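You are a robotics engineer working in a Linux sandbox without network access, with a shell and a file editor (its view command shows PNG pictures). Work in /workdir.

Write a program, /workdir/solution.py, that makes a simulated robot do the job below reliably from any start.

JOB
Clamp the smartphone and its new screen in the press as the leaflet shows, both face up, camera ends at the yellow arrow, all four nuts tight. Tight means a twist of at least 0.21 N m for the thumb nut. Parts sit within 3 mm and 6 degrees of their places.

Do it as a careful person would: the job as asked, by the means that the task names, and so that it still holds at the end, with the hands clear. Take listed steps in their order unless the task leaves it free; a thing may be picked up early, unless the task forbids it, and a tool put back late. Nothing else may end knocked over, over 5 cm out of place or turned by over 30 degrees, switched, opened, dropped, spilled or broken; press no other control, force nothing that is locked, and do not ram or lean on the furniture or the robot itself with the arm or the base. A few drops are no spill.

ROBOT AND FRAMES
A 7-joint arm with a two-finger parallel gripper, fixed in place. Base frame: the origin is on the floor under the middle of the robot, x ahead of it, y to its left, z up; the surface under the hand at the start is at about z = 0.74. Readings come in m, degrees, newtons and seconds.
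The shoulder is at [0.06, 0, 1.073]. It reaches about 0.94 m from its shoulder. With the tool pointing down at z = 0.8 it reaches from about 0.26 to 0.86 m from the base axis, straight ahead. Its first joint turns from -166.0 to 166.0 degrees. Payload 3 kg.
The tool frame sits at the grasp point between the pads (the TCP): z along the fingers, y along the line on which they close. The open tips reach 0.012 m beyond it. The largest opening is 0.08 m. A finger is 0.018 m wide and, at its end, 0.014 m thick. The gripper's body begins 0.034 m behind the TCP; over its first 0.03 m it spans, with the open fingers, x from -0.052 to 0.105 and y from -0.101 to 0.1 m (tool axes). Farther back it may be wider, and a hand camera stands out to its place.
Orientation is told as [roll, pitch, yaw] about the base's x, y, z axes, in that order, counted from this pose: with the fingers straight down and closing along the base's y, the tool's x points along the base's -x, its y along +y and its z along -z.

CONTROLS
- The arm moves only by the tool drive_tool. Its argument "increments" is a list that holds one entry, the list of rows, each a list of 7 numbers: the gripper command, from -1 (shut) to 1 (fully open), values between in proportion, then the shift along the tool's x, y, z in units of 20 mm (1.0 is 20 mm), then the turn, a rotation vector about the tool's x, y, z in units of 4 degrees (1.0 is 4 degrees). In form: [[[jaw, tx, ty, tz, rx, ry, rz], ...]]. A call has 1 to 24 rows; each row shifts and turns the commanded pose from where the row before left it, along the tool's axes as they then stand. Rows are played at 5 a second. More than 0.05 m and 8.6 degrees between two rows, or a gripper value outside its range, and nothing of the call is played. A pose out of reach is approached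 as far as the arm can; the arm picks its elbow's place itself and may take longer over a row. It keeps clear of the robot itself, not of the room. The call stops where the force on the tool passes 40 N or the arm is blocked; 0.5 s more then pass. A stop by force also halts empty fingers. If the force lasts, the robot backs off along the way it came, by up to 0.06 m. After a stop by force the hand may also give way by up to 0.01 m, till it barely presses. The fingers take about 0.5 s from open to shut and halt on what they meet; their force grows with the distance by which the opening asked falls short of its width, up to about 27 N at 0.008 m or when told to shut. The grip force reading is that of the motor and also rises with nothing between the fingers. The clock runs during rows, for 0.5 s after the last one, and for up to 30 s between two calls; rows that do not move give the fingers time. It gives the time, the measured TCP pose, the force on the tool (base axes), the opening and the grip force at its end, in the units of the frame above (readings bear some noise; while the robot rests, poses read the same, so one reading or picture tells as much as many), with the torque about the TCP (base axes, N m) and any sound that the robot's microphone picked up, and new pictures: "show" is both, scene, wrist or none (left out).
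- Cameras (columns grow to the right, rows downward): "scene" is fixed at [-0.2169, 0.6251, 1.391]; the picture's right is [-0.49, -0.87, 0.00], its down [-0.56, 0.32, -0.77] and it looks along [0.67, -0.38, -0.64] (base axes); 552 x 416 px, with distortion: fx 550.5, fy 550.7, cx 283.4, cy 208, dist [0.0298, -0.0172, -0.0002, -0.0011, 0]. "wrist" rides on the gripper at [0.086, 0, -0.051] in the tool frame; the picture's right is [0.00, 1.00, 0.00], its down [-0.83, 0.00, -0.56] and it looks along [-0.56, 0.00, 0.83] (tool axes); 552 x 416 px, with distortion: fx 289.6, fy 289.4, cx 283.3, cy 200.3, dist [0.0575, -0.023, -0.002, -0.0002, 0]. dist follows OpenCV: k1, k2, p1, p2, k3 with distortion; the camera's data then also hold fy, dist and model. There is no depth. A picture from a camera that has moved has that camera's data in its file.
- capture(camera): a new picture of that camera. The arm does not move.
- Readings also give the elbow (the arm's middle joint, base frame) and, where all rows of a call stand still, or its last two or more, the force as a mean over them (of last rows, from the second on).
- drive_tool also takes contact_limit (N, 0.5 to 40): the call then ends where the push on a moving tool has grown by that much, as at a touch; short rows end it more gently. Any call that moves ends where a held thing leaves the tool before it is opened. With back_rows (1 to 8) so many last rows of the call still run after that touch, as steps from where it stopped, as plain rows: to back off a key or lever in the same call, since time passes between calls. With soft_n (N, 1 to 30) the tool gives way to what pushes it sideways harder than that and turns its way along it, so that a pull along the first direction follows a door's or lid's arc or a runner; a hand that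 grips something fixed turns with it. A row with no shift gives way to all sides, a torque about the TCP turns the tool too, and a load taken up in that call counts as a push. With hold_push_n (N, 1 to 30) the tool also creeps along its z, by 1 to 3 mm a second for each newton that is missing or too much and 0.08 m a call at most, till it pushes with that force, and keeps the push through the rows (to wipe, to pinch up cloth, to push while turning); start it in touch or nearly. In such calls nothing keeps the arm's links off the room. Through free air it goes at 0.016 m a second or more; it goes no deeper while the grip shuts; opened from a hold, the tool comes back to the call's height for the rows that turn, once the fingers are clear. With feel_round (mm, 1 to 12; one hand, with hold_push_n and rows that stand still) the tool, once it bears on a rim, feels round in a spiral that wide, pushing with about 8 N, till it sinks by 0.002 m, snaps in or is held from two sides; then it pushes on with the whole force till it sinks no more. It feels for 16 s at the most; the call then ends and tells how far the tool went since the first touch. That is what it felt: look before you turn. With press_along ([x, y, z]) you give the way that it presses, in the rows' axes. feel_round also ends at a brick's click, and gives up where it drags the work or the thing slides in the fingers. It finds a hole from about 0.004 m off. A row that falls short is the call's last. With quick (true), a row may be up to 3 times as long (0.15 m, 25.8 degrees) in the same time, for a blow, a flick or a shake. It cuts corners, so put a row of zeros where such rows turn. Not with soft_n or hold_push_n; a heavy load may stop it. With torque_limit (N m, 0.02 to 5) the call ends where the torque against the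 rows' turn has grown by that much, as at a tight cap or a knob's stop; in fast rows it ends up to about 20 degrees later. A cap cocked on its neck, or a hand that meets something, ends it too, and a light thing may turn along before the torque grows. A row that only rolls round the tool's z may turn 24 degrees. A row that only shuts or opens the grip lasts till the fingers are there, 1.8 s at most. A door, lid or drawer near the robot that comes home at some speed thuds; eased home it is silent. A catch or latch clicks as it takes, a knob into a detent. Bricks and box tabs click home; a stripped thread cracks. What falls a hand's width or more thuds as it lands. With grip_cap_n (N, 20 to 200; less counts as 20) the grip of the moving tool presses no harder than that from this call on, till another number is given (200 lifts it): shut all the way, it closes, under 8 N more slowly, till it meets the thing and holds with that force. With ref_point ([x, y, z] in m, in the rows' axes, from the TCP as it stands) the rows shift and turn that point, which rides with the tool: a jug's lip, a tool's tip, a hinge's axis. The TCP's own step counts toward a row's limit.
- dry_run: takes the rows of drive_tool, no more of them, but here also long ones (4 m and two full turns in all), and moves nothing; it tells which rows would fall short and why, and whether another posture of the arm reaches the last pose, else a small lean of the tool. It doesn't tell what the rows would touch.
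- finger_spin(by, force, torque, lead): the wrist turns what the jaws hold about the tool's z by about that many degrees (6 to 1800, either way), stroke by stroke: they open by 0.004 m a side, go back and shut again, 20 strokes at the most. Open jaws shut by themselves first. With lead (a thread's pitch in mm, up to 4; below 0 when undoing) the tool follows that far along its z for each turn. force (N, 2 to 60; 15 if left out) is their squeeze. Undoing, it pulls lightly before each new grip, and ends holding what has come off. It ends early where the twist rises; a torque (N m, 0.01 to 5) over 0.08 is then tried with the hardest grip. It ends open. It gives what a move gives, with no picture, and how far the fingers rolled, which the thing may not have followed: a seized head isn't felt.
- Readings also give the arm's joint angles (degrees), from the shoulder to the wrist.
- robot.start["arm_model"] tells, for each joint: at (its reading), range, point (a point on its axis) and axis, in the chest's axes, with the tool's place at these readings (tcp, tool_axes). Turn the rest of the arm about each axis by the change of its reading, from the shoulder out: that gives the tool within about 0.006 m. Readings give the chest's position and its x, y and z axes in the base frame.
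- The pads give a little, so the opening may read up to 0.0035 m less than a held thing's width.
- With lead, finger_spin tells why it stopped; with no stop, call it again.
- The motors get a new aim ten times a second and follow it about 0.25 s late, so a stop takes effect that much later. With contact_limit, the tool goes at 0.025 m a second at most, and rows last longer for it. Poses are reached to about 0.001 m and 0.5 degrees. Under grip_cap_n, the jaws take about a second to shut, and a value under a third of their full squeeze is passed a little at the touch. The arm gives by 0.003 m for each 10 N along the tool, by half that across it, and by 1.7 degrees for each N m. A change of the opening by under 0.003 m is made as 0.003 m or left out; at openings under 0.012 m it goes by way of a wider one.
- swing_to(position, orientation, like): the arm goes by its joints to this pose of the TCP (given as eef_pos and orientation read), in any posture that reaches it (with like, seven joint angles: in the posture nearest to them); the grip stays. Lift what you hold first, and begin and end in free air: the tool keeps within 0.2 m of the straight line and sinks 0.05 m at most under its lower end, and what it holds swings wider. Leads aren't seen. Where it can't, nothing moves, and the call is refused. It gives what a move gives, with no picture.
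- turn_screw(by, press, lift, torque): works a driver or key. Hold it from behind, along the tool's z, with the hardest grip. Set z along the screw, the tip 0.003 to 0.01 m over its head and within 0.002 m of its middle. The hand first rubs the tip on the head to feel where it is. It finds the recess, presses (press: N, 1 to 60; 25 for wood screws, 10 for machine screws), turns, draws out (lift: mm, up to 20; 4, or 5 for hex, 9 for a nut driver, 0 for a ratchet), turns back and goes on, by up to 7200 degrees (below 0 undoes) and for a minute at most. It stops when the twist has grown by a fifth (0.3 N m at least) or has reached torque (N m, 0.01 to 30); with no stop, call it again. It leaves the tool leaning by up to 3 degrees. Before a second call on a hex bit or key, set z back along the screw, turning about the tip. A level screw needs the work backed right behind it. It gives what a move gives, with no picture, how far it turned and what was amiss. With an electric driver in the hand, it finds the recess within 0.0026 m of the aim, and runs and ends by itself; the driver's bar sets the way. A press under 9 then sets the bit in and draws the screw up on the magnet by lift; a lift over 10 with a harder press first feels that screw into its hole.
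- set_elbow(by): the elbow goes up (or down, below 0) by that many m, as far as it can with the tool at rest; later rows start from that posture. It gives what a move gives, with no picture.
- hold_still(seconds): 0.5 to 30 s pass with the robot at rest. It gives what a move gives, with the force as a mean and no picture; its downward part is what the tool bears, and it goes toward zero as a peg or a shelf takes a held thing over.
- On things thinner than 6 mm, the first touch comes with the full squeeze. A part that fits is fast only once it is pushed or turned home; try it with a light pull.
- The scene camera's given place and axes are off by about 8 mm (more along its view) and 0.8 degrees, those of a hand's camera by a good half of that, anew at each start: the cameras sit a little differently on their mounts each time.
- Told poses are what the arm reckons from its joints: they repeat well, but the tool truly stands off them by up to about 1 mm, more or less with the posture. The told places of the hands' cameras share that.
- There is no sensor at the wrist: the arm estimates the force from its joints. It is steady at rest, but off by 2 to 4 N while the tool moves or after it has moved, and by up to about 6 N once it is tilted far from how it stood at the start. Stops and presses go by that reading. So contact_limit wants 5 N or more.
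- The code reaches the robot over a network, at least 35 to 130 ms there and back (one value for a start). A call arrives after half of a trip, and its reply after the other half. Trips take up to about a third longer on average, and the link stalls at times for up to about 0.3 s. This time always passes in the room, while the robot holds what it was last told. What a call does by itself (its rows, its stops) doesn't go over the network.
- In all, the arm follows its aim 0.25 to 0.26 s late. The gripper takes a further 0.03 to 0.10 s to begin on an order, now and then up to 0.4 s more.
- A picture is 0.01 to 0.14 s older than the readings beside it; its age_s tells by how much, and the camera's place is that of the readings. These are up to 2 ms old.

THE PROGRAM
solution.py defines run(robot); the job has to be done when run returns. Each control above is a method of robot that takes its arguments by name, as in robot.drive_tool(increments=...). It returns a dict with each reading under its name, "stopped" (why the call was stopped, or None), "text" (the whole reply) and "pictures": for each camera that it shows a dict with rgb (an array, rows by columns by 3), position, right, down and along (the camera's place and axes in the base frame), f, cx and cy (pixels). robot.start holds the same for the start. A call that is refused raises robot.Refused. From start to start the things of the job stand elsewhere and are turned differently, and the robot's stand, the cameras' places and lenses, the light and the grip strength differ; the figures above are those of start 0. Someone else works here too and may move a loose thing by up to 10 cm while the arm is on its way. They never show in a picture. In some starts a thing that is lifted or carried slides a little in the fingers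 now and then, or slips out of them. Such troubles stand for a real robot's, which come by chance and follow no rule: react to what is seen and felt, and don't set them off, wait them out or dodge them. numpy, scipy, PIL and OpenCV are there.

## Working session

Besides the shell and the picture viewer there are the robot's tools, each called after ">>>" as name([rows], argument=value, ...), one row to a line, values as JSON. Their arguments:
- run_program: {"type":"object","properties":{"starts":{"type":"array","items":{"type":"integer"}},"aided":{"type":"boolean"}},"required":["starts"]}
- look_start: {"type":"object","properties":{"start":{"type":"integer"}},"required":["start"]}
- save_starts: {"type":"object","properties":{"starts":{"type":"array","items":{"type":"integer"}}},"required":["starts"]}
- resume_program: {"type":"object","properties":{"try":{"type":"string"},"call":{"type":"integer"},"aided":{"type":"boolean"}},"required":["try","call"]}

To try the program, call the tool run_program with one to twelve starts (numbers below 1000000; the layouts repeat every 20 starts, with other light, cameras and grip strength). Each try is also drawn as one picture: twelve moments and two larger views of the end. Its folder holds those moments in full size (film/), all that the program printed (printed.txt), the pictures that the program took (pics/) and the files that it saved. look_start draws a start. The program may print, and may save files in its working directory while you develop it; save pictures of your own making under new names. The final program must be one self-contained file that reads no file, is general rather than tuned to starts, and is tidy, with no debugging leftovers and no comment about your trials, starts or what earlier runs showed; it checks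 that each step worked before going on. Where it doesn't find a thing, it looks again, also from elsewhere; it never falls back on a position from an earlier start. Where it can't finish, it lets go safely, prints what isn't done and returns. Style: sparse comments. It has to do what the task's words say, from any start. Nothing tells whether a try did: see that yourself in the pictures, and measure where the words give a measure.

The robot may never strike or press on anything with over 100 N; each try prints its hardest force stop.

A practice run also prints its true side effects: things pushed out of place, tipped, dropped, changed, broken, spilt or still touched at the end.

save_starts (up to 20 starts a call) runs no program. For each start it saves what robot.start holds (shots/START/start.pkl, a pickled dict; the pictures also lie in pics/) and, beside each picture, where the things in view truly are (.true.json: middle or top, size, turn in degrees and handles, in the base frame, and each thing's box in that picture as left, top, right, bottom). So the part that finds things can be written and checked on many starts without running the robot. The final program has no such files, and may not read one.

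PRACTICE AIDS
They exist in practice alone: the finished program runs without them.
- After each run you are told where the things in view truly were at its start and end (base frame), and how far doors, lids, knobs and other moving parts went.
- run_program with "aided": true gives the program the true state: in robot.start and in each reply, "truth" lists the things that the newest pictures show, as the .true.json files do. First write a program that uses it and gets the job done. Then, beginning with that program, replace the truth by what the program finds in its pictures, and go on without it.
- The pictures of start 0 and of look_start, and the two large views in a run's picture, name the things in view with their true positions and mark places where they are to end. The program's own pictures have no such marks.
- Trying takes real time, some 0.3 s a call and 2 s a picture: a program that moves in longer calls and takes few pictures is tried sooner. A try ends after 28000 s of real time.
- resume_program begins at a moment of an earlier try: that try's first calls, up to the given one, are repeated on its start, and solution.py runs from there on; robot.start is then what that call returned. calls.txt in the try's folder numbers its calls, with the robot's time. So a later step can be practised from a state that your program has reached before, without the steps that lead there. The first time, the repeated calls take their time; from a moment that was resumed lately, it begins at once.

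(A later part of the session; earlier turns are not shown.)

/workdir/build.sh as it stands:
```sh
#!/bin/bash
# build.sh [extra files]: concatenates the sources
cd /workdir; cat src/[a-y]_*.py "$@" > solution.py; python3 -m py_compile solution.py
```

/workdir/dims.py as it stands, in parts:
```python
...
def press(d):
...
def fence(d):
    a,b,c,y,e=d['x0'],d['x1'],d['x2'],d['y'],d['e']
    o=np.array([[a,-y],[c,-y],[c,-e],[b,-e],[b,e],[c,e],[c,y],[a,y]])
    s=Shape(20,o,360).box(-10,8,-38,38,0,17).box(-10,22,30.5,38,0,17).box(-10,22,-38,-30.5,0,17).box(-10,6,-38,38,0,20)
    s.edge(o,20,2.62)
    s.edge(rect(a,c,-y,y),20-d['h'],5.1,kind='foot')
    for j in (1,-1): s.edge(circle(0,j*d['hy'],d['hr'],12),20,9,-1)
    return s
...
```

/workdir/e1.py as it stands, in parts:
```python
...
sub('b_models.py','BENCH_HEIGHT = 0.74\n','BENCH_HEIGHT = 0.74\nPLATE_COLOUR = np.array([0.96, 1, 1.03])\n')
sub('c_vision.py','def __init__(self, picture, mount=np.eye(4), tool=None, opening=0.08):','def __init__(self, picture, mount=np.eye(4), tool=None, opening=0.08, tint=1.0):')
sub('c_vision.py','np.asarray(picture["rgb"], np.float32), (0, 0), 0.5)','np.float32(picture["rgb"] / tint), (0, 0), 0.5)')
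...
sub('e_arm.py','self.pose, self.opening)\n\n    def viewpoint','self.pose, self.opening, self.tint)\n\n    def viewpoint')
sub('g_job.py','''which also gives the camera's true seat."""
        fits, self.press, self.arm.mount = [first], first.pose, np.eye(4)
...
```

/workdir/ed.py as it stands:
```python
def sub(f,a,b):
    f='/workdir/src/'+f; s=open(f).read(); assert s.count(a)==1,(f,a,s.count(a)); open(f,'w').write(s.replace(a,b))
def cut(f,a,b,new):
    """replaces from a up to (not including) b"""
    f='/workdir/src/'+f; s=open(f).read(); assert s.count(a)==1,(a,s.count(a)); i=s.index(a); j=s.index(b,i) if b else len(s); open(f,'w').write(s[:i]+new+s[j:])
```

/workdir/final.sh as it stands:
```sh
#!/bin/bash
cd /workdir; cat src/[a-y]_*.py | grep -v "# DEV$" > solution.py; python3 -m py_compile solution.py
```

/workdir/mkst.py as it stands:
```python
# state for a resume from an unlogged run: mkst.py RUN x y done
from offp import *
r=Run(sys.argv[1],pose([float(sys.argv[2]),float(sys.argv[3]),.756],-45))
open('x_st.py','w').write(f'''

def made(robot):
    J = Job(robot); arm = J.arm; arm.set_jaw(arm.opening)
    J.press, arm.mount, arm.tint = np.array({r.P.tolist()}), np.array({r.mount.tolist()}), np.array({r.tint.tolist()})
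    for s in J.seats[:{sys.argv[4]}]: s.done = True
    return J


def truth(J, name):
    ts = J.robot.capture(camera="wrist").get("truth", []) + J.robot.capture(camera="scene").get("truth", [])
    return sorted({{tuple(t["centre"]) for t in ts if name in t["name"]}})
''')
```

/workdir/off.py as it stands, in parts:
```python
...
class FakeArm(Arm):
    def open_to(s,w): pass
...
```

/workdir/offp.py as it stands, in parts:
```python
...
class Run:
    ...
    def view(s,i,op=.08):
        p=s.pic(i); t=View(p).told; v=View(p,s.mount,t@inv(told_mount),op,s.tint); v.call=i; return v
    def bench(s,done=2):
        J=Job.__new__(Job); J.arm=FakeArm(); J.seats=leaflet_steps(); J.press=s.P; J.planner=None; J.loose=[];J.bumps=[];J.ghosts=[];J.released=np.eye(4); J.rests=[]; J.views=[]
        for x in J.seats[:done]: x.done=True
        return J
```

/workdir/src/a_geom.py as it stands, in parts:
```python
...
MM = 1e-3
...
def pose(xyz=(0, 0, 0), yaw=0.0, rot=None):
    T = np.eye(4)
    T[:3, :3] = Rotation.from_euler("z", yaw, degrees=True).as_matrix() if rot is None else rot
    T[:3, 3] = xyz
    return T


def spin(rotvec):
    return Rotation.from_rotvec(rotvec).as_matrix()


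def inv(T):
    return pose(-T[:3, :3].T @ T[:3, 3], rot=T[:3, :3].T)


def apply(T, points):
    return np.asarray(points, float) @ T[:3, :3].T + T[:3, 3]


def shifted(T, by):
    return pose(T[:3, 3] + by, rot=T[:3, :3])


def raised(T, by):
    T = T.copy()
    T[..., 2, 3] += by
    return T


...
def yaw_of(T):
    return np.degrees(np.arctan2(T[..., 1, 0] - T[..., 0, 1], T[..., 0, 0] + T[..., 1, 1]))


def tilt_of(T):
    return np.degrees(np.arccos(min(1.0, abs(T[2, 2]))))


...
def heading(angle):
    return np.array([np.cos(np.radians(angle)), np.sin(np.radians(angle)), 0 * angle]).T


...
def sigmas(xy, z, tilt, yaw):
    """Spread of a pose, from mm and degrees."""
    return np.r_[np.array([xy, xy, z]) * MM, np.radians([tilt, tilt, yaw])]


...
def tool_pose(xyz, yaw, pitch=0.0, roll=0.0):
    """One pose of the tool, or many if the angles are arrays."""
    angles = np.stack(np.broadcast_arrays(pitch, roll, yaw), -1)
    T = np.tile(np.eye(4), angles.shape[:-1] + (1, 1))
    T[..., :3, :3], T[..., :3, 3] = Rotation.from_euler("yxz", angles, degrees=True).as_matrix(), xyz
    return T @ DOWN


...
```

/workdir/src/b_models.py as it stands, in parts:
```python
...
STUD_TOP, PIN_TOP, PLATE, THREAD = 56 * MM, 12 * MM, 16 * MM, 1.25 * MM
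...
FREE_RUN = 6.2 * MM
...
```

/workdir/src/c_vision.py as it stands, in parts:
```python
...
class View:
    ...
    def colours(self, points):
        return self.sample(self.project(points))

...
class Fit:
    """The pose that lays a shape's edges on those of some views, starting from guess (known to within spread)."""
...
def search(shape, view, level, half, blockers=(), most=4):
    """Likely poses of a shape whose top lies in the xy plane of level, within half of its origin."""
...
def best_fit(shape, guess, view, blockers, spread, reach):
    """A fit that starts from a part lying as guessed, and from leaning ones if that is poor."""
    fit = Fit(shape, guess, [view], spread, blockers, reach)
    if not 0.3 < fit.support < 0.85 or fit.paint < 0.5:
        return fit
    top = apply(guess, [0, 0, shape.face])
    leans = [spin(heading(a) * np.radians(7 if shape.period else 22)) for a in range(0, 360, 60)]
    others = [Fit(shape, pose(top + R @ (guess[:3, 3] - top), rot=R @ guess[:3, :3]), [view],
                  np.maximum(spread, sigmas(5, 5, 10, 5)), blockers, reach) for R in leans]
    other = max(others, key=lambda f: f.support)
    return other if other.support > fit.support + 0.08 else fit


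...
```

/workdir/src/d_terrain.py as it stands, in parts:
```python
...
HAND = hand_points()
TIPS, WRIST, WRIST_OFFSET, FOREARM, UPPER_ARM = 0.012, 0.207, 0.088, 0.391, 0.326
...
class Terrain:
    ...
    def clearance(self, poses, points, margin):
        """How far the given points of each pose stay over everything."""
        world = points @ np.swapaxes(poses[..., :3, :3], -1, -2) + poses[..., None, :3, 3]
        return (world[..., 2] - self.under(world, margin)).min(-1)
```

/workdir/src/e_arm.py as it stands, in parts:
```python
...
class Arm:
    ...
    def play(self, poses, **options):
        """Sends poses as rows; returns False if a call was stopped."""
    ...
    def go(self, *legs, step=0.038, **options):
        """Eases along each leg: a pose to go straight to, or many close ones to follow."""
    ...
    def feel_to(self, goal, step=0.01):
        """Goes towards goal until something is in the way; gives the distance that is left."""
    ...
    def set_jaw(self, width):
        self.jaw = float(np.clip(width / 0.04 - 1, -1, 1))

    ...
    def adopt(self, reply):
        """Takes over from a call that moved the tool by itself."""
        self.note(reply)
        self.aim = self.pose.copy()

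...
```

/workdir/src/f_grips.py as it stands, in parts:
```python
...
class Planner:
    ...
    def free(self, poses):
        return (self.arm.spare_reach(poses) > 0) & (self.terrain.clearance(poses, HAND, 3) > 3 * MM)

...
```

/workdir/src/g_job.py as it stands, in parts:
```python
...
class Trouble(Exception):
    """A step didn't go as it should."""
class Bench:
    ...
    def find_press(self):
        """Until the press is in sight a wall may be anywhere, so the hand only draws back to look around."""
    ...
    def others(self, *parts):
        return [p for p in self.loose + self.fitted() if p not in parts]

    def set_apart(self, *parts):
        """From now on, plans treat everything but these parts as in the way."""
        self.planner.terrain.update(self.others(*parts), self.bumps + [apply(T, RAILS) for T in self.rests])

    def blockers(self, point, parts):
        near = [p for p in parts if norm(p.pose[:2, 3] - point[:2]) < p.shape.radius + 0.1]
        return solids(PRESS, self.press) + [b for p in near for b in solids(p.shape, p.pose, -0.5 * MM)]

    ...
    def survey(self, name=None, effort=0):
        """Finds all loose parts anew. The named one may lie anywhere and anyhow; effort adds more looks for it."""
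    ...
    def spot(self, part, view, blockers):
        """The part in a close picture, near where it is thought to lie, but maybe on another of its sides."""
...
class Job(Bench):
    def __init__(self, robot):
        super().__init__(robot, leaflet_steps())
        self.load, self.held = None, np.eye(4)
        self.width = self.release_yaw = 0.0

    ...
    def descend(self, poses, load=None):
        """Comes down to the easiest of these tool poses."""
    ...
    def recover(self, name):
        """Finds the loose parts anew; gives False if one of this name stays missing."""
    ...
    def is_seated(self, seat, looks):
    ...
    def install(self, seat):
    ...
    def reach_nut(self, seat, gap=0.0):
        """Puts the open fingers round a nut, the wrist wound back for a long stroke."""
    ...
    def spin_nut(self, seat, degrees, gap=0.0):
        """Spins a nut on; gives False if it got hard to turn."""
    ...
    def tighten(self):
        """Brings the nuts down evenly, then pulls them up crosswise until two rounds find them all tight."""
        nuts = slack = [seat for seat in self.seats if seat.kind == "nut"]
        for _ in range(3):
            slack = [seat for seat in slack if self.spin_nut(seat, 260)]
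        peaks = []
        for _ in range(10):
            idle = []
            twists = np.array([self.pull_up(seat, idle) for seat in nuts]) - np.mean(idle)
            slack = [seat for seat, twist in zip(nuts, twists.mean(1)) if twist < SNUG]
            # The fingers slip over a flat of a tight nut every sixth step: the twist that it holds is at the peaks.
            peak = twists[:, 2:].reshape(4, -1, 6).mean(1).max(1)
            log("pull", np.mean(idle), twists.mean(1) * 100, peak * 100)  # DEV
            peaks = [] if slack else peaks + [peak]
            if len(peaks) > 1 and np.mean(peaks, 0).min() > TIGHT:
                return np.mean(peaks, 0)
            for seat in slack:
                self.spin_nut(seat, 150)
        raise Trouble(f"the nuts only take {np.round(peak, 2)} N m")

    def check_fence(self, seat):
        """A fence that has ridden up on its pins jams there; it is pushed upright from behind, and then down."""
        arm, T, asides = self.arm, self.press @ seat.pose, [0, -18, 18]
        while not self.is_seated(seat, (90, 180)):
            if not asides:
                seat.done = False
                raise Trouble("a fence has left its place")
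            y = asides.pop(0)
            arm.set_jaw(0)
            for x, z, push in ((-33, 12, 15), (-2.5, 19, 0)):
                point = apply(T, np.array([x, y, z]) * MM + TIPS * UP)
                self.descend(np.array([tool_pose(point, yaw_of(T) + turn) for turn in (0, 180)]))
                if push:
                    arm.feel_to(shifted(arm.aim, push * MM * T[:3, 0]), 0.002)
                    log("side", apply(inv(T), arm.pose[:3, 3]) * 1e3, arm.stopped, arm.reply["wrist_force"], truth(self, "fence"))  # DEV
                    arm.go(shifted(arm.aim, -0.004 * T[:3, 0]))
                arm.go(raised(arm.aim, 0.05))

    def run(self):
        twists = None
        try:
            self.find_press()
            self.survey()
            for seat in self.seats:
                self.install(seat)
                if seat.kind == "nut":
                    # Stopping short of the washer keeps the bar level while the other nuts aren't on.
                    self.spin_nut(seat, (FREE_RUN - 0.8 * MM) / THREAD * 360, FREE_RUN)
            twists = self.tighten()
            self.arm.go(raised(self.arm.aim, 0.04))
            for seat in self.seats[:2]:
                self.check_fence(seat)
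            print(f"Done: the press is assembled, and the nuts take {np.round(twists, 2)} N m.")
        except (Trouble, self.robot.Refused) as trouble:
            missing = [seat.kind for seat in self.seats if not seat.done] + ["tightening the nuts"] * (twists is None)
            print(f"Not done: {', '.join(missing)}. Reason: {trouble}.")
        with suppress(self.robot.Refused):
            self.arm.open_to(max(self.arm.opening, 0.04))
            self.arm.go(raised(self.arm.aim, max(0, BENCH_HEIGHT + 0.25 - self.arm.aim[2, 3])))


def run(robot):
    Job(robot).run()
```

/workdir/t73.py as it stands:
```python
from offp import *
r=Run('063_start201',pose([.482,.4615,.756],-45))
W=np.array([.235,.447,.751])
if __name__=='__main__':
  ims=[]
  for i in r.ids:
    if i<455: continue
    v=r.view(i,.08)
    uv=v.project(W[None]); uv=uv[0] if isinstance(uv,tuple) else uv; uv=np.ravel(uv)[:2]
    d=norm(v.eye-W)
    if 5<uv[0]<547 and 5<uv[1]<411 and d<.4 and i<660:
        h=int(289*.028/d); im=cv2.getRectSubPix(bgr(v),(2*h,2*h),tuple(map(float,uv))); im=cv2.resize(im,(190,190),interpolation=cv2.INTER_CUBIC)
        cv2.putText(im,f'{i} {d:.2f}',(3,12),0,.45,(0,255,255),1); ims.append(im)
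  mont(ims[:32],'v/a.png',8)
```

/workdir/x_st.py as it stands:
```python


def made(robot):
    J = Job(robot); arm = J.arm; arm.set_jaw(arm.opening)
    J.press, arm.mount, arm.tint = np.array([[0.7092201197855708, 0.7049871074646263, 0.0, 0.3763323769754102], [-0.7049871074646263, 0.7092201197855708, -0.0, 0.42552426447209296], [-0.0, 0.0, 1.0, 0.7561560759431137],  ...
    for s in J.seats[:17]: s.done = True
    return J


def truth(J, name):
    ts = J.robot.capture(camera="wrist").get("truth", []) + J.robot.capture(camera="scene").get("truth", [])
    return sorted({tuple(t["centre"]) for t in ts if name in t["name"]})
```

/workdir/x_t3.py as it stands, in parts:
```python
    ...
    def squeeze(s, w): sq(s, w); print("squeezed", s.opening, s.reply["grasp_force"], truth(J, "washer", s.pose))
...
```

>>> resume_program(try="063_start203", call=802, aided=true)

```text
start 203: the program ran to its end; ended at 1742 s after 49 calls; force stops 0; side effects: none; picture: runs/068_start203/film.png
truly, at the start (base frame, m): end fence middle [0.176, 0.376, 0.75], turned -22.0 degrees; end fence middle [0.339, 0.227, 0.75], turned -38.0 degrees; red silicone pad middle [0.251, 0.641, 0.753], turned -46.0 degrees; open smartphone middle [0.187, 0.579, 0.754], turned -46.0 degrees; new screen middle [0.122, 0.518, 0.752], turned -46.0 degrees; green foam pad middle [0.589, 0.306, 0.753], turned -45.0 degrees; pressure block middle [0.526, 0.243, 0.755], turned -45.0 degrees; clamp bar middle [0.262, 0.4, 0.745], turned -144.0 degrees; clamp bar middle [0.246, 0.285, 0.745], turned 99.0 degrees; washer middle [0.019, 0.507, 0.752], turned -46.0 degrees; washer middle [0.048, 0.477, 0.752], turned -46.0 degrees; washer middle [0.077, 0.446, 0.752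], turned -46.0 degrees; washer middle [0.106, 0.416, 0.752], turned -46.0 degrees; thumb nut middle [0.469, 0.202, 0.751], turned 82.0 degrees; thumb nut middle [0.531, 0.148, 0.751], turned -148.0 degrees; thumb nut middle [0.407, 0.188, 0.751], turned 70.0 degrees
truly, at the end (base frame, m): end fence middle [0.326, 0.476, 0.773], turned 135.0 degrees; end fence middle [0.423, 0.379, 0.766], turned -46.0 degrees; pressure block middle [0.376, 0.427, 0.775], turned -45.0 degrees; clamp bar middle [0.403, 0.4, 0.784], turned 135.0 degrees; clamp bar middle [0.35, 0.453, 0.784], turned 136.0 degrees; thumb nut middle [0.314, 0.417, 0.798], turned 26.0 degrees; thumb nut middle [0.384, 0.488, 0.798], turned -117.0 degrees; thumb nut middle [0.368, 0.364, 0.798], turned 154.0 degrees; parts mat middle [0.16, 0.554, 0.745], turned -47.0 degrees; leaflet middle [0.568, 0.557, 0.873], turned -46.0 degrees; scrap tray middle [0.125, 0.719, 0.754], turned -45.0 degrees; parts mat middle [0.5, 0.217, 0.745], turned -45.0 degrees; collar nut middle [0.008, 0.744, 0.856], turned -45.0 degrees; steel barrel middle [0.008, 0.744, 0.896], turned -45.0 degrees; leaflet middle [0.233, 0.906, 0.873], turned -45.0 degrees
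[(0.327, 0.474, 0.775), (0.423, 0.379, 0.766)]
down [-2.82  0.75 40.24] stopped in row 4: the force on the tool changed by as much as was asked; the commanded pos [1.0, -1.5, 2.6] (0.327, 0.475, 0.774) []
(12, 0) [-4.44  0.54 39.34]  [-2.8, -1.7, 11.5] (0.326, 0.475, 0.774) []
(12, 0.003) [-5.72  0.69 38.44]  [-0.3, -1.9, 11.3] (0.326, 0.476, 0.773) []
(22, 0) [-6.42  0.69 38.14]  [-2.2, -6.2, 22.9] (0.325, 0.476, 0.773) []
(22, 0.003) [-6.78  0.76 38.04]  [0.1, -11.6, 22.3] (0.325, 0.476, 0.773) []
up [-8.05 -0.37 78.54]  [-0.2, -0.7, -0.5] (0.326, 0.476, 0.773) []
troubles: []
calls 50 real 85 robot 1741.2
```

```bash
cd /workdir && cat > x_t4.py <<'E'


def dev_main(robot):
    J = made(robot); arm = J.arm
    arm.go(raised(arm.aim, 0.15)); J.survey(); print(truth(J, "fence"))
    T = J.press @ J.seats[0].pose
    def tell(w):
        f = truth(J, "fence")[0]; print(w, apply(inv(T), arm.pose[:3, 3]) * 1e3, (arm.stopped or "")[:60], arm.reply["wrist_force"], f, truth(J, "phone")); return f[2] < .768
    def at(x, z): J.descend(np.array([tool_pose(apply(T, [x * MM, 0, z * MM + TIPS]), yaw_of(T) + turn) for turn in (0, 180)]))
    def up(): arm.go(raised(arm.aim, .05))
    arm.set_jaw(0)
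    at(-33, 12); arm.feel_to(shifted(arm.aim, .015 * T[:3, 0]), .002); arm.go(shifted(arm.aim, .0015 * T[:3, 0])); tell("side"); arm.go(shifted(arm.aim, -.006 * T[:3, 0])); up()
    at(6, 24); tell("down")
    arm.play([arm.aim] * 5, hold_push_n=15, feel_round=3); arm.adopt(arm.reply); tell("felt"); up()
    at(-2.5, 19); up()
    if tell("second"): return
    for seat in J.seats[13:] * 2:
        J.reach_nut(seat); arm.adopt(robot.finger_spin(by=-280, force=60, torque=1)); print(arm.reply["fingers rolled"], arm.stopped, arm.opening)
    up(); print(truth(J, "thumb"), truth(J, "block"), truth(J, "fence"))
    arm.set_jaw(.07)
    for z in (7, 8, 9, 10):
        with suppress(Trouble): at(72, z); break
    arm.squeeze(.047); tell(("grip", z, arm.opening))
    arm.go(shifted(arm.aim, .002 * T[:3, 0]), step=.0005, contact_limit=10); tell("drawn"); arm.open_to(.07); up()
    arm.set_jaw(0); at(-2.5, 19); tell("down"); up(); tell("end")
E
./build.sh x_dev.py x_st.py x_t4.py
```

```text
(no output)
```

>>> resume_program(try="063_start203", call=802, aided=true)

```text
start 203: the program ran to its end; ended at 2079 s after 128 calls; force stops 0; side effects: none; picture: runs/069_start203/film.png
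truly, at the start (base frame, m): end fence middle [0.176, 0.376, 0.75], turned -22.0 degrees; end fence middle [0.339, 0.227, 0.75], turned -38.0 degrees; red silicone pad middle [0.251, 0.641, 0.753], turned -46.0 degrees; open smartphone middle [0.187, 0.579, 0.754], turned -46.0 degrees; new screen middle [0.122, 0.518, 0.752], turned -46.0 degrees; green foam pad middle [0.589, 0.306, 0.753], turned -45.0 degrees; pressure block middle [0.526, 0.243, 0.755], turned -45.0 degrees; clamp bar middle [0.262, 0.4, 0.745], turned -144.0 degrees; clamp bar middle [0.246, 0.285, 0.745], turned 99.0 degrees; washer middle [0.019, 0.507, 0.752], turned -46.0 degrees; washer middle [0.048, 0.477, 0.752], turned -46.0 degrees; washer middle [0.077, 0.446, 0.752], turned -46.0 degrees; washer middle [0.106, 0.416, 0.752], turned -46.0 degrees; thumb nut middle [0.469, 0.202, 0.751], turned 82.0 degrees; thumb nut middle [0.531, 0.148, 0.751], turned -148.0 degrees; thumb nut middle [0.407, 0.188, 0.751], turned 70.0 degrees
truly, at the end (base frame, m): end fence middle [0.328, 0.474, 0.769], turned 135.0 degrees; pressure block middle [0.376, 0.426, 0.777], turned -45.0 degrees; clamp bar middle [0.403, 0.399, 0.786], turned 135.0 degrees; clamp bar middle [0.35, 0.453, 0.786], turned 135.0 degrees; thumb nut middle [0.314, 0.417, 0.8], turned -135.0 degrees; thumb nut middle [0.384, 0.488, 0.8], turned 91.0 degrees; thumb nut middle [0.368, 0.364, 0.8], turned 6.0 degrees; parts mat middle [0.16, 0.554, 0.745], turned -47.0 degrees; leaflet middle [0.568, 0.557, 0.873], turned -46.0 degrees; scrap tray middle [0.125, 0.719, 0.754], turned -45.0 degrees; parts mat middle [0.5, 0.217, 0.745], turned -45.0 degrees; collar nut middle [0.008, 0.744, 0.856], turned -45.0 degrees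; steel barrel middle [0.008, 0.744, 0.896], turned -45.0 degrees; leaflet middle [0.233, 0.906, 0.873], turned -45.0 degrees
[(0.327, 0.474, 0.775), (0.423, 0.379, 0.766)]
side [-18.8   -0.19  25.54]  [-2.5, 2.4, 1.7] (0.329, 0.473, 0.776) []
down [ 5.03 -0.19 41.64] stopped in row 3: the force on the tool changed by as much a [1.1, -0.8, 0.8] (0.328, 0.473, 0.775) []
felt [ 4.96 -1.68 38.54]  [-1.9, -0.3, 13.8] (0.326, 0.476, 0.773) []
second [-2.11  0.18 88.74]  [0.8, 0.2, -1.2] (0.326, 0.476, 0.773) []
-280.0 None 0.0414
-280.0 None 0.0422
-280.0 None 0.0422
-280.0 None 0.0425
-280.0 None 0.0422
-280.0 None 0.0414
-280.0 None 0.0418
-280.0 None 0.0422
[(0.314, 0.417, 0.8), (0.368, 0.364, 0.8), (0.384, 0.488, 0.8), (0.438, 0.434, 0.8)] [(0.376, 0.427, 0.777)] [(0.325, 0.476, 0.774), (0.423, 0.379, 0.766)]
('grip', 7, 0.0588) [72.35  0.17 17.94]  [-0.2, -1.5, 2.0] (0.325, 0.476, 0.774) []
drawn [72.91  0.17 17.94]  [-2.5, 0.2, 1.8] (0.326, 0.476, 0.773) []
down [-2.18  0.11 35.54] stopped in row 3: the force on the tool changed by as much a [0.4, -1.8, 0.4] (0.328, 0.474, 0.769) []
end [-2.39  0.18 85.34]  [-0.1, -0.5, -0.3] (0.328, 0.474, 0.769) []
troubles: []
calls 129 real 1487 robot 2078.3
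```

```bash
cd /workdir && python3 - <<'E'
from ed import *
cut('g_job.py','    def check_fence(','    def run(self)','''    def reach_down(self, seat, x, z, opening):
        """Lowers the fingertips to this place (mm) in a seat's frame, the jaws across the press."""
        point = apply(self.press @ seat.pose, [x * MM, 0, z * MM + TIPS])
        self.arm.set_jaw(opening)
        self.descend(np.array([tool_pose(point, yaw_of(self.press) + turn) for turn in (0, 180)]))
        return self.arm.pose[2, 3] - point[2]

    def fence_is_down(self, seat):
        """Looks at a fence, and in doubt pushes it down on its pins to feel how high it stays."""
        self.arm.go(raised(self.arm.aim, 0.05))
        return self.is_seated(seat, (90, 180)) or self.reach_down(seat, -2.5, 19, 0) < 2.7 * MM

    def draw_stack(self, fence):
        """Draws the unclamped stack a little away from a fence that has caught on its end."""
        arm = self.arm
        self.reach_down(fence, 72, 1.5, 0.07)
        arm.squeeze(0.047)
        arm.go(shifted(arm.aim, 0.003 * (self.press @ fence.pose)[:3, 0]), step=0.5 * MM, contact_limit=8)
        arm.open_to(0.07)

    def clamp(self):
        """Tightens the nuts. If a fence has ridden up meanwhile, they are slackened once to let it down again."""
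        twists = self.tighten()
        risen = [seat for seat in self.seats if seat.kind == "fence" and not self.fence_is_down(seat)]
        if not risen:
            return twists
        for seat in self.nuts * 2:
            self.reach_nut(seat)
            self.arm.adopt(self.robot.finger_spin(by=-280, force=60, torque=1))
        for seat in risen:
            self.draw_stack(seat)
            seat.done = self.fence_is_down(seat)
        return self.tighten()

''')
cut('g_job.py','    def run(self)','        with suppress(self.robot.Refused):','''    def run(self):
        twists = None
        try:
            self.find_press()
            self.survey()
            for seat in self.seats:
                self.install(seat)
                if seat in self.nuts:
                    # Stopping short of the washer keeps the bar level while the other nuts aren't on.
                    self.spin_nut(seat, (FREE_RUN - 0.8 * MM) / THREAD * 360, FREE_RUN)
            twists = self.clamp()
            if not all(seat.done for seat in self.seats):
                raise Trouble("a fence stays high")
            print(f"Done: the press is assembled, and the nuts take {np.round(twists, 2)} N m.")
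        except (Trouble, self.robot.Refused) as trouble:
            missing = [seat.kind for seat in self.seats if not seat.done] + ["tightening the nuts"] * (twists is None)
            print(f"Not done: {', '.join(missing)}. Reason: {trouble}.")
''')
sub('g_job.py','''        self.load, self.held = None, np.eye(4)
''','''        self.nuts = [seat for seat in self.seats if seat.kind == "nut"]
        self.load, self.held = None, np.eye(4)
''')
sub('g_job.py','''        nuts = slack = [seat for seat in self.seats if seat.kind == "nut"]
''','''        nuts = slack = self.nuts
''')
E
grep -n "HAND" src/d_terrain.py | head; sed -n '/^def hand/,/^HAND/p;/^HAND/,+6p' src/d_terrain.py | head -40
cat > t78.py <<'E'
from offp import *
r=Run('063_start203',pose([.376,.4265,.756],-45)); r.R='runs/069_start203/pics/'; ids=sorted(int(f.split('/')[-1].split('_')[0]) for f in glob.glob(r.R+'*wrist.png'))
J=r.bench(17); it=iter(ids[1:]); J.look_over=lambda *a,**k:r.view(next(it)); J.survey(); J.set_apart()
for z in (1.5,2.5,3.5,5,7):
    P=np.array([tool_pose(apply(r.P,[0,0,z*MM+TIPS]),yaw_of(r.P)+t) for t in (0,180)]); print(z,J.planner.free(P),J.planner.terrain.clearance(P,HAND,3),J.planner.terrain.clearance(P,HAND,1))
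E
python3 t78.py
```

```text
34:HAND = hand_points()
def hand_points():
    """Points on the hand's body, camera and wrist, in the tool frame."""
    across = np.linspace(-101, 101, 22)
    turn = np.linspace(0, 2 * np.pi, 24, endpoint=False)
    parts = [lattice([-19, -10, 0, 10, 19], across, [-34]), lattice([-22, 22], across, [-46]),
             lattice([-25, 25], across, [-60, -75]), lattice([-32, 32], across, [-92]),
             lattice([-10, 0, 10], [-101, 101], [-46, -60, -75, -92]),
             lattice([-52, -42, -32], np.linspace(-20, 20, 5), [-44]),
             lattice([-52], np.linspace(-20, 20, 5), [-56, -68, -80, -92]),
             lattice([88], [-25, 0, 25], [-120, -150]), lattice([65], [-40, 40], [-120, -150])]
    parts += [lattice([x], np.linspace(-17, 17, 5), [z])
              for x, z in ((98, -42), (86, -50), (74, -58), (104, -52), (109, -63), (62, -72), (50, -80), (38, -88))]
    parts += [np.c_[r * np.cos(turn), r * np.sin(turn), 0 * turn + z]
              for r, z in ((46, -108), (48, -150), (52, -205), (50, -285))]
    return np.vstack(parts) * MM


def finger_points(opening):
    xs = np.linspace(-9, 9, 7)
    one = np.vstack([lattice(xs, np.linspace(0, 14, 6), [12]), lattice(xs, [14.5], [4, -4]),
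                     lattice([-9, 9], [0, 7], [4, -6]), lattice(xs, [17], [-12]), lattice(xs, [21], [-22]),
                     lattice(xs, [25], [-32])]) * MM
    one[:, 1] += opening / 2
    return np.vstack([one, one * [1, -1, 1]])


HAND = hand_points()
HAND = hand_points()
TIPS, WRIST, WRIST_OFFSET, FOREARM, UPPER_ARM = 0.012, 0.207, 0.088, 0.391, 0.326


def disc(radius):
    return cv2.getStructuringElement(cv2.MORPH_ELLIPSE, (2 * radius + 1,) * 2)

6 [-7.21  -3.649  3.059 -3.919  1.015 -0.125] [0.376 0.426 0.756] -44.82850249126255
1.5 [ True  True] [0.008 0.008] [0.022 0.022]
2.5 [ True  True] [0.009 0.009] [0.023 0.023]
3.5 [ True  True] [0.01 0.01] [0.024 0.024]
5 [ True  True] [0.012 0.012] [0.026 0.026]
7 [ True  True] [0.014 0.014] [0.028 0.028]
```

```bash
cd /workdir && python3 - <<'E'
from ed import *
sub('g_job.py','''        self.arm.go(raised(self.arm.aim, 0.05))
        return self.is_seated(seat, (90, 180)) or self.reach_down(seat, -2.5, 19, 0) < 2.7 * MM
''','''        if self.is_seated(seat, (90, 180)):
            return True
        short = self.reach_down(seat, -2.5, 19, 0)
        self.arm.go(raised(self.arm.aim, 0.05))
        return short < 2.7 * MM
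''')
sub('g_job.py','''        arm.open_to(0.07)

''','''        arm.open_to(0.07)
        arm.go(raised(arm.aim, 0.07))

''')
sub('g_job.py','''        twists = self.tighten()
        risen''','''        twists = self.tighten()
        self.arm.go(raised(self.arm.aim, 0.05))
        risen''')
sub('g_job.py','''        for seat in risen:
            self.draw_stack(seat)
            seat.done = self.fence_is_down(seat)
''','''        for seat in risen:
            for _ in range(3):
                self.draw_stack(seat)
                seat.done = self.fence_is_down(seat)
                if seat.done:
                    break
''')
import glob
ids=sorted(int(f.split('/')[-1].split('_')[0]) for f in glob.glob('runs/063_start201/pics/*.png'))[2:]
caps=[l.split()[0] for l in open('runs/063_start201/calls.txt') if 'capture' in l]
print(len(ids),len(caps),[(i,c) for i,c in zip(ids,caps) if 470<i<495])
E
python3 mkst.py 063_start201 .482 .4615 11; sed 's/def made(/def made2(/' x_st.py > x_st2.py; python3 mkst.py 063_start203 .376 .4265 17
cat > x_t4.py <<'E'


def dev_main(robot):
    if robot.start["time"] < 1500:
        J = made2(robot); J.arm.go(raised(J.arm.aim, .1)); print(J.recover("washer"))
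        for seat in J.seats[11:13]: J.install(seat)
        return
    J = made(robot); arm = J.arm
    arm.go(raised(arm.aim, 0.15)); J.survey(); print(truth(J, "fence"))
    Job.tighten = lambda s: print("tighten")
    d = Job.fence_is_down
    def down(s, seat): r = d(s, seat); print(r, truth(J, "fence"), truth(J, "phone"), truth(J, "pad")); return r
    Job.fence_is_down = down
    J.clamp()
E
./build.sh x_dev.py x_st.py x_st2.py x_t4.py
```

```text
266 266 [(472, '435'), (477, '440'), (479, '442'), (482, '445'), (484, '447'), (486, '449'), (488, '451'), (491, '453'), (493, '455')]
6 [-0.999  3.054  1.176  2.194 -5.08  -0.589] [0.482 0.461 0.755] -45.17926856256072
6 [-7.21  -3.649  3.059 -3.919  1.015 -0.125] [0.376 0.426 0.756] -44.82850249126255
```

>>> resume_program(try="063_start203", call=802, aided=true)

```text
start 203: the program ran to its end; ended at 2076 s after 119 calls; force stops 0; side effects: none; picture: runs/070_start203/film.png
truly, at the start (base frame, m): end fence middle [0.176, 0.376, 0.75], turned -22.0 degrees; end fence middle [0.339, 0.227, 0.75], turned -38.0 degrees; red silicone pad middle [0.251, 0.641, 0.753], turned -46.0 degrees; open smartphone middle [0.187, 0.579, 0.754], turned -46.0 degrees; new screen middle [0.122, 0.518, 0.752], turned -46.0 degrees; green foam pad middle [0.589, 0.306, 0.753], turned -45.0 degrees; pressure block middle [0.526, 0.243, 0.755], turned -45.0 degrees; clamp bar middle [0.262, 0.4, 0.745], turned -144.0 degrees; clamp bar middle [0.246, 0.285, 0.745], turned 99.0 degrees; washer middle [0.019, 0.507, 0.752], turned -46.0 degrees; washer middle [0.048, 0.477, 0.752], turned -46.0 degrees; washer middle [0.077, 0.446, 0.752], turned -46.0 degrees; washer middle [0.106, 0.416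, 0.752], turned -46.0 degrees; thumb nut middle [0.469, 0.202, 0.751], turned 82.0 degrees; thumb nut middle [0.531, 0.148, 0.751], turned -148.0 degrees; thumb nut middle [0.407, 0.188, 0.751], turned 70.0 degrees
truly, at the end (base frame, m): end fence middle [0.329, 0.473, 0.766], turned 134.0 degrees; end fence middle [0.424, 0.379, 0.766], turned -45.0 degrees; red silicone pad middle [0.376, 0.426, 0.758], turned -45.0 degrees; open smartphone middle [0.376, 0.426, 0.763], turned -45.0 degrees; new screen middle [0.376, 0.425, 0.768], turned -45.0 degrees; green foam pad middle [0.377, 0.425, 0.771], turned 135.0 degrees; pressure block middle [0.376, 0.425, 0.777], turned -45.0 degrees; clamp bar middle [0.404, 0.399, 0.786], turned 135.0 degrees; clamp bar middle [0.35, 0.453, 0.786], turned 135.0 degrees; washer middle [0.439, 0.434, 0.792], turned 11.0 degrees; thumb nut middle [0.314, 0.417, 0.8], turned -135.0 degrees; thumb nut middle [0.384, 0.488, 0.8], turned 84.0 degrees; thumb nut middle [0.438, 0.434, 0.8], turned -127.0 degrees; thumb nut middle [0.368, 0.364, 0.8], turned 21.0 degrees; parts mat middle [0.16, 0.554, 0.745], turned -47.0 degrees; leaflet middle [0.568, 0.557, 0.873], turned -46.0 degrees
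[(0.327, 0.474, 0.775), (0.423, 0.379, 0.766)]
tighten
False [(0.327, 0.475, 0.775), (0.423, 0.379, 0.766)] [] []
True [(0.327, 0.475, 0.775), (0.423, 0.379, 0.766)] [] [(0.375, 0.426, 0.769)]
False [(0.328, 0.474, 0.769), (0.424, 0.379, 0.766)] [] []
True [(0.329, 0.473, 0.766), (0.424, 0.379, 0.766)] [(0.376, 0.426, 0.763)] [(0.376, 0.426, 0.758), (0.377, 0.425, 0.771)]
tighten
troubles: []
calls 120 real 1339 robot 2075.9
```

>>> resume_program(try="063_start201", call=439, aided=true)

```text
start 201: the program ran to its end; ended at 1440 s after 251 calls; force stops 1, the hardest at 48 N; side effects: none; picture: runs/071_start201/film.png
truly, at the start (base frame, m): end fence middle [0.296, 0.438, 0.75], turned 137.0 degrees; end fence middle [0.382, 0.262, 0.75], turned 129.0 degrees; red silicone pad middle [0.359, 0.677, 0.753], turned -43.0 degrees; open smartphone middle [0.299, 0.612, 0.754], turned -43.0 degrees; new screen middle [0.238, 0.547, 0.752], turned -43.0 degrees; green foam pad middle [0.682, 0.344, 0.753], turned -36.0 degrees; pressure block middle [0.63, 0.272, 0.755], turned -36.0 degrees; clamp bar middle [0.312, 0.321, 0.745], turned 83.0 degrees; clamp bar middle [0.441, 0.339, 0.745], turned 63.0 degrees; washer middle [0.136, 0.529, 0.752], turned -43.0 degrees; washer middle [0.167, 0.501, 0.752], turned -43.0 degrees; washer middle [0.198, 0.472, 0.752], turned -43.0 degrees; washer middle [0.229, 0.444, 0.752], turned -43.0 degrees; thumb nut middle [0.526, 0.238, 0.751], turned -167.0 degrees; thumb nut middle [0.577, 0.173, 0.751], turned -115.0 degrees; thumb nut middle [0.426, 0.22, 0.747], turned -146.0 degrees
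truly, at the end (base frame, m): end fence middle [0.435, 0.509, 0.766], turned 135.0 degrees; end fence middle [0.53, 0.414, 0.766], turned -45.0 degrees; red silicone pad middle [0.482, 0.462, 0.758], turned -45.0 degrees; open smartphone middle [0.482, 0.462, 0.763], turned -45.0 degrees; new screen middle [0.483, 0.461, 0.768], turned -45.0 degrees; green foam pad middle [0.483, 0.462, 0.771], turned -45.0 degrees; pressure block middle [0.483, 0.461, 0.777], turned -45.0 degrees; clamp bar middle [0.456, 0.488, 0.786], turned -45.0 degrees; clamp bar middle [0.509, 0.434, 0.786], turned -45.0 degrees; washer middle [0.419, 0.453, 0.792], turned -73.0 degrees; washer middle [0.544, 0.47, 0.792], turned -71.0 degrees; washer middle [0.474, 0.398, 0.792], turned 16.0 degrees; washer middle [0.49, 0.523, 0.792], turned -2.0 degrees; thumb nut middle [0.526, 0.238, 0.751], turned -167.0 degrees; thumb nut middle [0.577, 0.173, 0.751], turned -115.0 degrees; thumb nut middle [0.426, 0.22, 0.747], turned -146.0 degrees
True
Setback with the washer: the washer isn't where it was.
Setback with the washer: the washer wasn't gripped.
troubles: [['17', "the washer isn't where it was"], ['181', "the washer wasn't gripped"]]
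calls 252 real 434 robot 1439.8
```

```bash
cd /workdir; grep -v "found nut\|elbow" runs/071_start201/dev.txt | cut -c1-170 | head -70; grep seated runs/070_start203/dev.txt | cut -c1-170
```

```text
15 found washer <[415.2 605.6 741.1] yaw -45.2 tilt 1.9 sup 0.89 shown 1.00 paint 1.00>
15 found washer <[234.5 446.7 748.9] yaw -45.2 tilt 4.5 sup 0.72 shown 1.00 paint 1.00>
17 look None None
17 TROUBLE the washer isn't where it was
30 found washer <[415.5 605.5 740.8] yaw -45.2 tilt 2.1 sup 0.90 shown 1.00 paint 1.00>
53 found washer <[415.4 605.7 738.6] yaw -45.2 tilt 1.1 sup 0.98 shown 1.00 paint 1.00>
76 found washer <[415.9 605.2 738.4] yaw -45.2 tilt 0.6 sup 0.98 shown 1.00 paint 1.00>
110 found washer <[415.3 605.  742.2] yaw -45.2 tilt 2.4 sup 0.90 shown 1.00 paint 1.00>
133 found washer <[415.3 605.5 738.7] yaw -45.2 tilt 0.9 sup 0.98 shown 1.00 paint 1.00>
156 found washer <[415.9 605.3 738.5] yaw -45.2 tilt 0.9 sup 0.98 shown 1.00 paint 1.00>
156 glint [296. 170.  -3.] False
156 glint [296. 170.  -3.] False
156 glint [296. 170.  -3.] False
169 found washer <[415.5 604.8 741.9] yaw -45.2 tilt 2.2 sup 0.89 shown 1.00 paint 1.00>
169 found washer <[234.1 446.1 748.9] yaw -45.7 tilt 35.9 sup 0.78 shown 1.00 paint 1.00>
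171 look <[234.  446.6 749.3] yaw -46.1 tilt 35.3 sup 0.77 shown 1.00 paint 1.00> washer
173 look <[233.9 446.7 749.2] yaw -45.7 tilt 33.0 sup 0.73 shown 1.00 paint 1.00> washer
173 == washer [  1.   30.    4.1   0.   -1.1  -4.4   9.9 -38.   50.   35. ]
178 down None [ 0.23  0.1   0.35  2.36  1.07 -0.24]
179 shut 0.0122 21.2 [ 0.93  0.7   0.95  5.77  0.94 -2.13]
181 TROUBLE the washer wasn't gripped
194 found washer <[415.4 605.3 741.2] yaw -45.2 tilt 1.8 sup 0.89 shown 1.00 paint 1.00>
194 found washer <[235.4 444.3 747.9] yaw -44.9 tilt 31.2 sup 0.78 shown 1.00 paint 1.00>
196 look <[234.9 444.9 749.7] yaw -44.9 tilt 30.1 sup 0.75 shown 1.00 paint 1.00> washer
198 look <[235.  444.9 747.9] yaw -44.9 tilt 27.8 sup 0.71 shown 1.00 paint 1.00> washer
198 == washer [  1.7  30.    3.4   0.   -1.4  -4.6  10.6 -38.   50.   35. ]
204 down stopped in row 4: the force on the tool  [ 0.99  0.3  -2.07  3.97 -2.47 -0.19]
209 shut 0.0168 19.0 [ 1.59  1.3   0.23  5.79 -5.45 -1.94]
210 held <[234.7 445.4 748.5] yaw -45.4 tilt 28.2 sup 0.54 shown 0.73 paint 0.25> 0.0168 [  0.2    0.64  -0.48 -15.3    3.4    4.  ]
210 slid <[234.7 445.4 748.5] yaw -45.4 tilt 28.2 sup 0.54 shown 0.73 paint 0.25> [  0.2    0.64  -0.48 -15.3    3.4    4.  ]
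212 held <[490.2 524.1 825.2] yaw -45.1 tilt 1.8 sup 0.49 shown 0.75 paint 0.94> 0.0168 [-0.25  0.5  -0.52  0.08 26.8  -0.32]
212 slid <[490.8 524.5 825.6] yaw -45.0 tilt 8.4 sup 0.71 shown 0.75 paint 1.00> [ -0.91   0.56  -0.96  -6.58 142.24  -4.09]
214 held <[490.6 523.2 825.1] yaw -45.0 tilt 0.1 sup 0.89 shown 0.73 paint 1.00> 0.0168 [ 0.19 -0.36  0.62  0.64 -3.67 -0.03]
214 press <[481.8 461.1 755.3] yaw -45.2 tilt 0.0 sup 0.71 shown 0.42 paint 1.00> [-0.3   0.27  0.1  -0.44  0.4  -0.29]
220 set 0.0048 [ 0.36 -0.18  4.78 -0.58  6.64  5.23] False
223 seated <[490.2 522.9 791.2] yaw -45.2 tilt 0.8 sup 0.76 shown 0.65 paint 1.00> [ -0.63  -0.19   0.94   4.9  -13.59   0.  ]
225 look <[415.5 606.3 739.4] yaw -45.2 tilt 0.3 sup 0.98 shown 1.00 paint 1.00> washer
227 look <[415.3 606.2 739.6] yaw -45.2 tilt 0.3 sup 0.96 shown 1.00 paint 1.00> washer
227 == washer [  9.5  30.    1.8   0.    4.    0.   12.2  38.  -50.   35. ]
233 down stopped in row 4: the force on the tool  [ 0.33 -0.18  0.48 -1.24 -1.23 -3.88]
235 shut 0.0166 19.4 [ 0.03 -0.08  0.48  1.23 -1.24 -3.88]
236 held <[415.7 606.2 740.5] yaw -45.2 tilt 0.1 sup 0.85 shown 0.75 paint 0.31> 0.0166 [-0.27  0.21 -0.9  -2.   -0.79  0.  ]
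238 held <[473.8 398.9 825.6] yaw 14.9 tilt 1.2 sup 0.51 shown 0.71 paint 1.00> 0.0163 [-0.09  0.08 -0.17 11.8  17.96 -0.06]
238 slid <[471.8 398.1 827.2] yaw 14.9 tilt 1.9 sup 0.57 shown 0.79 paint 1.00> [  2.09  -0.15  -1.67 -19.06  29.7    0.18]
238 press <[481.9 461.1 755.5] yaw -45.2 tilt 0.0 sup 0.62 shown 0.42 paint 1.00> [-0.16  0.23  0.3  -0.51 -0.04  0.32]
246 set 0.0203 [-0.08 -0.45 20.35  2.07  1.47  8.01] True
247 felt stopped in row 5: it sank and bears again, or is held from two sides; the commanded pose is now the measured one [-1.08 -0.65  1.45 26.67 -2.87  5.29]
248 set again 0.0022 0.0166
251 seated <[473.1 398.2 791.2] yaw -45.2 tilt 0.8 sup 0.89 shown 0.60 paint 1.00> [-0.34 -0.5   0.95  9.92 -9.49  0.  ]
19 seated <[323.9 477.  757.4] yaw -44.6 tilt 1.0 sup 0.17 shown 1.00 paint 1.00> [ -1.41   0.75   1.28 -10.6  -13.06   4.13]
21 seated <[327.5 478.  754.8] yaw -46.1 tilt 1.6 sup 0.19 shown 1.00 paint 0.98> [  2.25   1.76  -1.33  -2.34 -28.19 -22.38]
34 seated <[427.1 373.5 759. ] yaw 134.2 tilt 0.3 sup 0.82 shown 1.00 paint 1.00> [ -0.25  -1.22   2.89  -0.64   5.69 -16.12]
36 seated <[428.  374.9 757.5] yaw 134.0 tilt 0.5 sup 0.96 shown 1.00 paint 1.00> [  0.59   0.1    1.32  -0.16  -9.35 -20.71]
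89 seated <[327.1 474.4 759.5] yaw -44.3 tilt 1.6 sup 0.20 shown 1.00 paint 0.92> [  1.81  -1.84   3.29  25.14 -13.97   8.99]
91 seated <[325.  476.3 752.8] yaw -43.4 tilt 0.8 sup 0.22 shown 1.00 paint 0.92> [-0.23  0.06 -3.37  8.13 12.4  25.48]
113 seated <[325.2 476.  758.2] yaw -45.4 tilt 1.1 sup 0.87 shown 1.00 paint 1.00> [ -0.04  -0.3    2.08 -18.54   3.56  -9.1 ]
```

```bash
cd /workdir && cat > t79.py <<'E'
from t73 import *
r.R='runs/071_start201/pics/'; ids=sorted(int(f.split('/')[-1].split('_')[0]) for f in glob.glob(r.R+'*wrist.png')); print(ids[:10])
J=r.bench(11); J.look_over=J.look_from=lambda *a,**k:r.view(next(it))
it=iter(ids[1:]); J.survey('washer'); part=J.loose[1]; print(part.pose[:3,3],tilt_of(part.pose)); v=r.view(next(it),.04)
bl=J.blockers(part.pose[:3,3],J.others(part)); print(J.spot(part,v,bl))
s=part.shape
for T in [part.pose]+search(s,v,part.pose@pose([0,0,s.face]),(.012,.012),bl,2):
    print(Fit(s,T,[v],sigmas(6,4,2,3),bl,9),best_fit(s,T,v,bl,sigmas(6,4,2,3),9))
top=apply(part.pose,[0,0,s.face])
for a in range(0,360,60):
    R=spin(heading(a)*np.radians(22)); f=Fit(s,pose(top+R@(part.pose[:3,3]-top),rot=R@part.pose[:3,:3]),[v],sigmas(6,5,10,5),bl,9); print(a,f,np.median(v.colours(apply(f.pose,s.patches['pale'])),0))
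E
python3 t79.py
```

```text
6 [-0.999  3.054  1.176  2.194 -5.08  -0.589] [0.482 0.461 0.755] -45.17926856256072
[478, 481, 483, 486, 488, 490, 492, 495, 497, 499]
[0.235 0.447 0.749] 0.0
None
<[235.9 447.9 751.3] yaw -45.2 tilt 0.5 sup 0.38 shown 1.00 paint 0.38> <[235.9 447.9 751.3] yaw -45.2 tilt 0.5 sup 0.38 shown 1.00 paint 0.38>
0 <[233.  445.3 746.2] yaw -46.2 tilt 25.7 sup 0.29 shown 1.00 paint 0.38> [42.447 70.781 81.796]
60 <[233.3 446.8 748.6] yaw -47.5 tilt 30.9 sup 0.67 shown 1.00 paint 0.69> [59.288 73.782 86.628]
120 <[233.1 446.5 749.3] yaw -45.1 tilt 31.4 sup 0.68 shown 1.00 paint 0.69> [58.71  73.883 85.554]
180 <[234.9 444.1 748.8] yaw -43.5 tilt 34.7 sup 0.52 shown 1.00 paint 0.62> [54.654 70.497 83.806]
240 <[234.4 444.1 745.9] yaw -44.5 tilt 31.9 sup 0.36 shown 1.00 paint 0.38> [44.645 71.198 84.377]
300 <[234.5 444.2 743.4] yaw -43.5 tilt 28.5 sup 0.30 shown 1.00 paint 0.38> [42.427 70.449 77.748]
```

```bash
cd /workdir && python3 - <<'E'
from ed import *
sub('c_vision.py','or fit.paint < 0.5:','or fit.paint < 0.3:')
E
python3 t79.py | sed -n 4p; ./final.sh; cp solution.py final_v4.py; grep -n "log(\|DEV\|truth" solution.py; awk 'length>120' solution.py | wc -l; python3 -m pyflakes solution.py 2>&1 | head; diff final_v3.py final_v4.py | grep '^>' | wc -l; sed -n '/def tighten/,$p' solution.py
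```

```text
<[233.1 446.5 749.3] yaw -45.1 tilt 31.4 sup 0.68 shown 1.00 paint 0.69>
333:        return (least > 0.68 * most) & (most > 65) & (np.abs(np.log(most / np.median(most))) < 0.45)
0
python3.13: No module named pyflakes
80
    def tighten(self):
        """Brings the nuts down evenly, then pulls them up crosswise until two rounds find them all tight."""
        nuts = slack = self.nuts
        for _ in range(3):
            slack = [seat for seat in slack if self.spin_nut(seat, 260)]
        peaks = []
        for _ in range(10):
            idle = []
            twists = np.array([self.pull_up(seat, idle) for seat in nuts]) - np.mean(idle)
            slack = [seat for seat, twist in zip(nuts, twists.mean(1)) if twist < SNUG]
            # The fingers slip over a flat of a tight nut every sixth step: the twist that it holds is at the peaks.
            peak = twists[:, 2:].reshape(4, -1, 6).mean(1).max(1)
            peaks = [] if slack else peaks + [peak]
            if len(peaks) > 1 and np.mean(peaks, 0).min() > TIGHT:
                return np.mean(peaks, 0)
            for seat in slack:
                self.spin_nut(seat, 150)
        raise Trouble(f"the nuts only take {np.round(peak, 2)} N m")

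    def reach_down(self, seat, x, z, opening):
        """Lowers the fingertips to this place (mm) in a seat's frame, the jaws across the press."""
        point = apply(self.press @ seat.pose, [x * MM, 0, z * MM + TIPS])
        self.arm.set_jaw(opening)
        self.descend(np.array([tool_pose(point, yaw_of(self.press) + turn) for turn in (0, 180)]))
        return self.arm.pose[2, 3] - point[2]

    def fence_is_down(self, seat):
        """Looks at a fence, and in doubt pushes it down on its pins to feel how high it stays."""
        if self.is_seated(seat, (90, 180)):
            return True
        short = self.reach_down(seat, -2.5, 19, 0)
        self.arm.go(raised(self.arm.aim, 0.05))
        return short < 2.7 * MM

    def draw_stack(self, fence):
        """Draws the unclamped stack a little away from a fence that has caught on its end."""
        arm = self.arm
        self.reach_down(fence, 72, 1.5, 0.07)
        arm.squeeze(0.047)
        arm.go(shifted(arm.aim, 0.003 * (self.press @ fence.pose)[:3, 0]), step=0.5 * MM, contact_limit=8)
        arm.open_to(0.07)
        arm.go(raised(arm.aim, 0.07))

    def clamp(self):
        """Tightens the nuts. If a fence has ridden up meanwhile, they are slackened once to let it down again."""
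        twists = self.tighten()
        self.arm.go(raised(self.arm.aim, 0.05))
        risen = [seat for seat in self.seats if seat.kind == "fence" and not self.fence_is_down(seat)]
        if not risen:
            return twists
        for seat in self.nuts * 2:
            self.reach_nut(seat)
            self.arm.adopt(self.robot.finger_spin(by=-280, force=60, torque=1))
        for seat in risen:
            for _ in range(3):
                self.draw_stack(seat)
                seat.done = self.fence_is_down(seat)
                if seat.done:
                    break
        return self.tighten()

    def run(self):
        twists = None
        try:
            self.find_press()
            self.survey()
            for seat in self.seats:
                self.install(seat)
                if seat in self.nuts:
                    # Stopping short of the washer keeps the bar level while the other nuts aren't on.
                    self.spin_nut(seat, (FREE_RUN - 0.8 * MM) / THREAD * 360, FREE_RUN)
            twists = self.clamp()
            if not all(seat.done for seat in self.seats):
                raise Trouble("a fence stays high")
            print(f"Done: the press is assembled, and the nuts take {np.round(twists, 2)} N m.")
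        except (Trouble, self.robot.Refused) as trouble:
            missing = [seat.kind for seat in self.seats if not seat.done] + ["tightening the nuts"] * (twists is None)
            print(f"Not done: {', '.join(missing)}. Reason: {trouble}.")
        with suppress(self.robot.Refused):
            self.arm.open_to(max(self.arm.opening, 0.04))
            self.arm.go(raised(self.arm.aim, max(0, BENCH_HEIGHT + 0.25 - self.arm.aim[2, 3])))


def run(robot):
    Job(robot).run()
```

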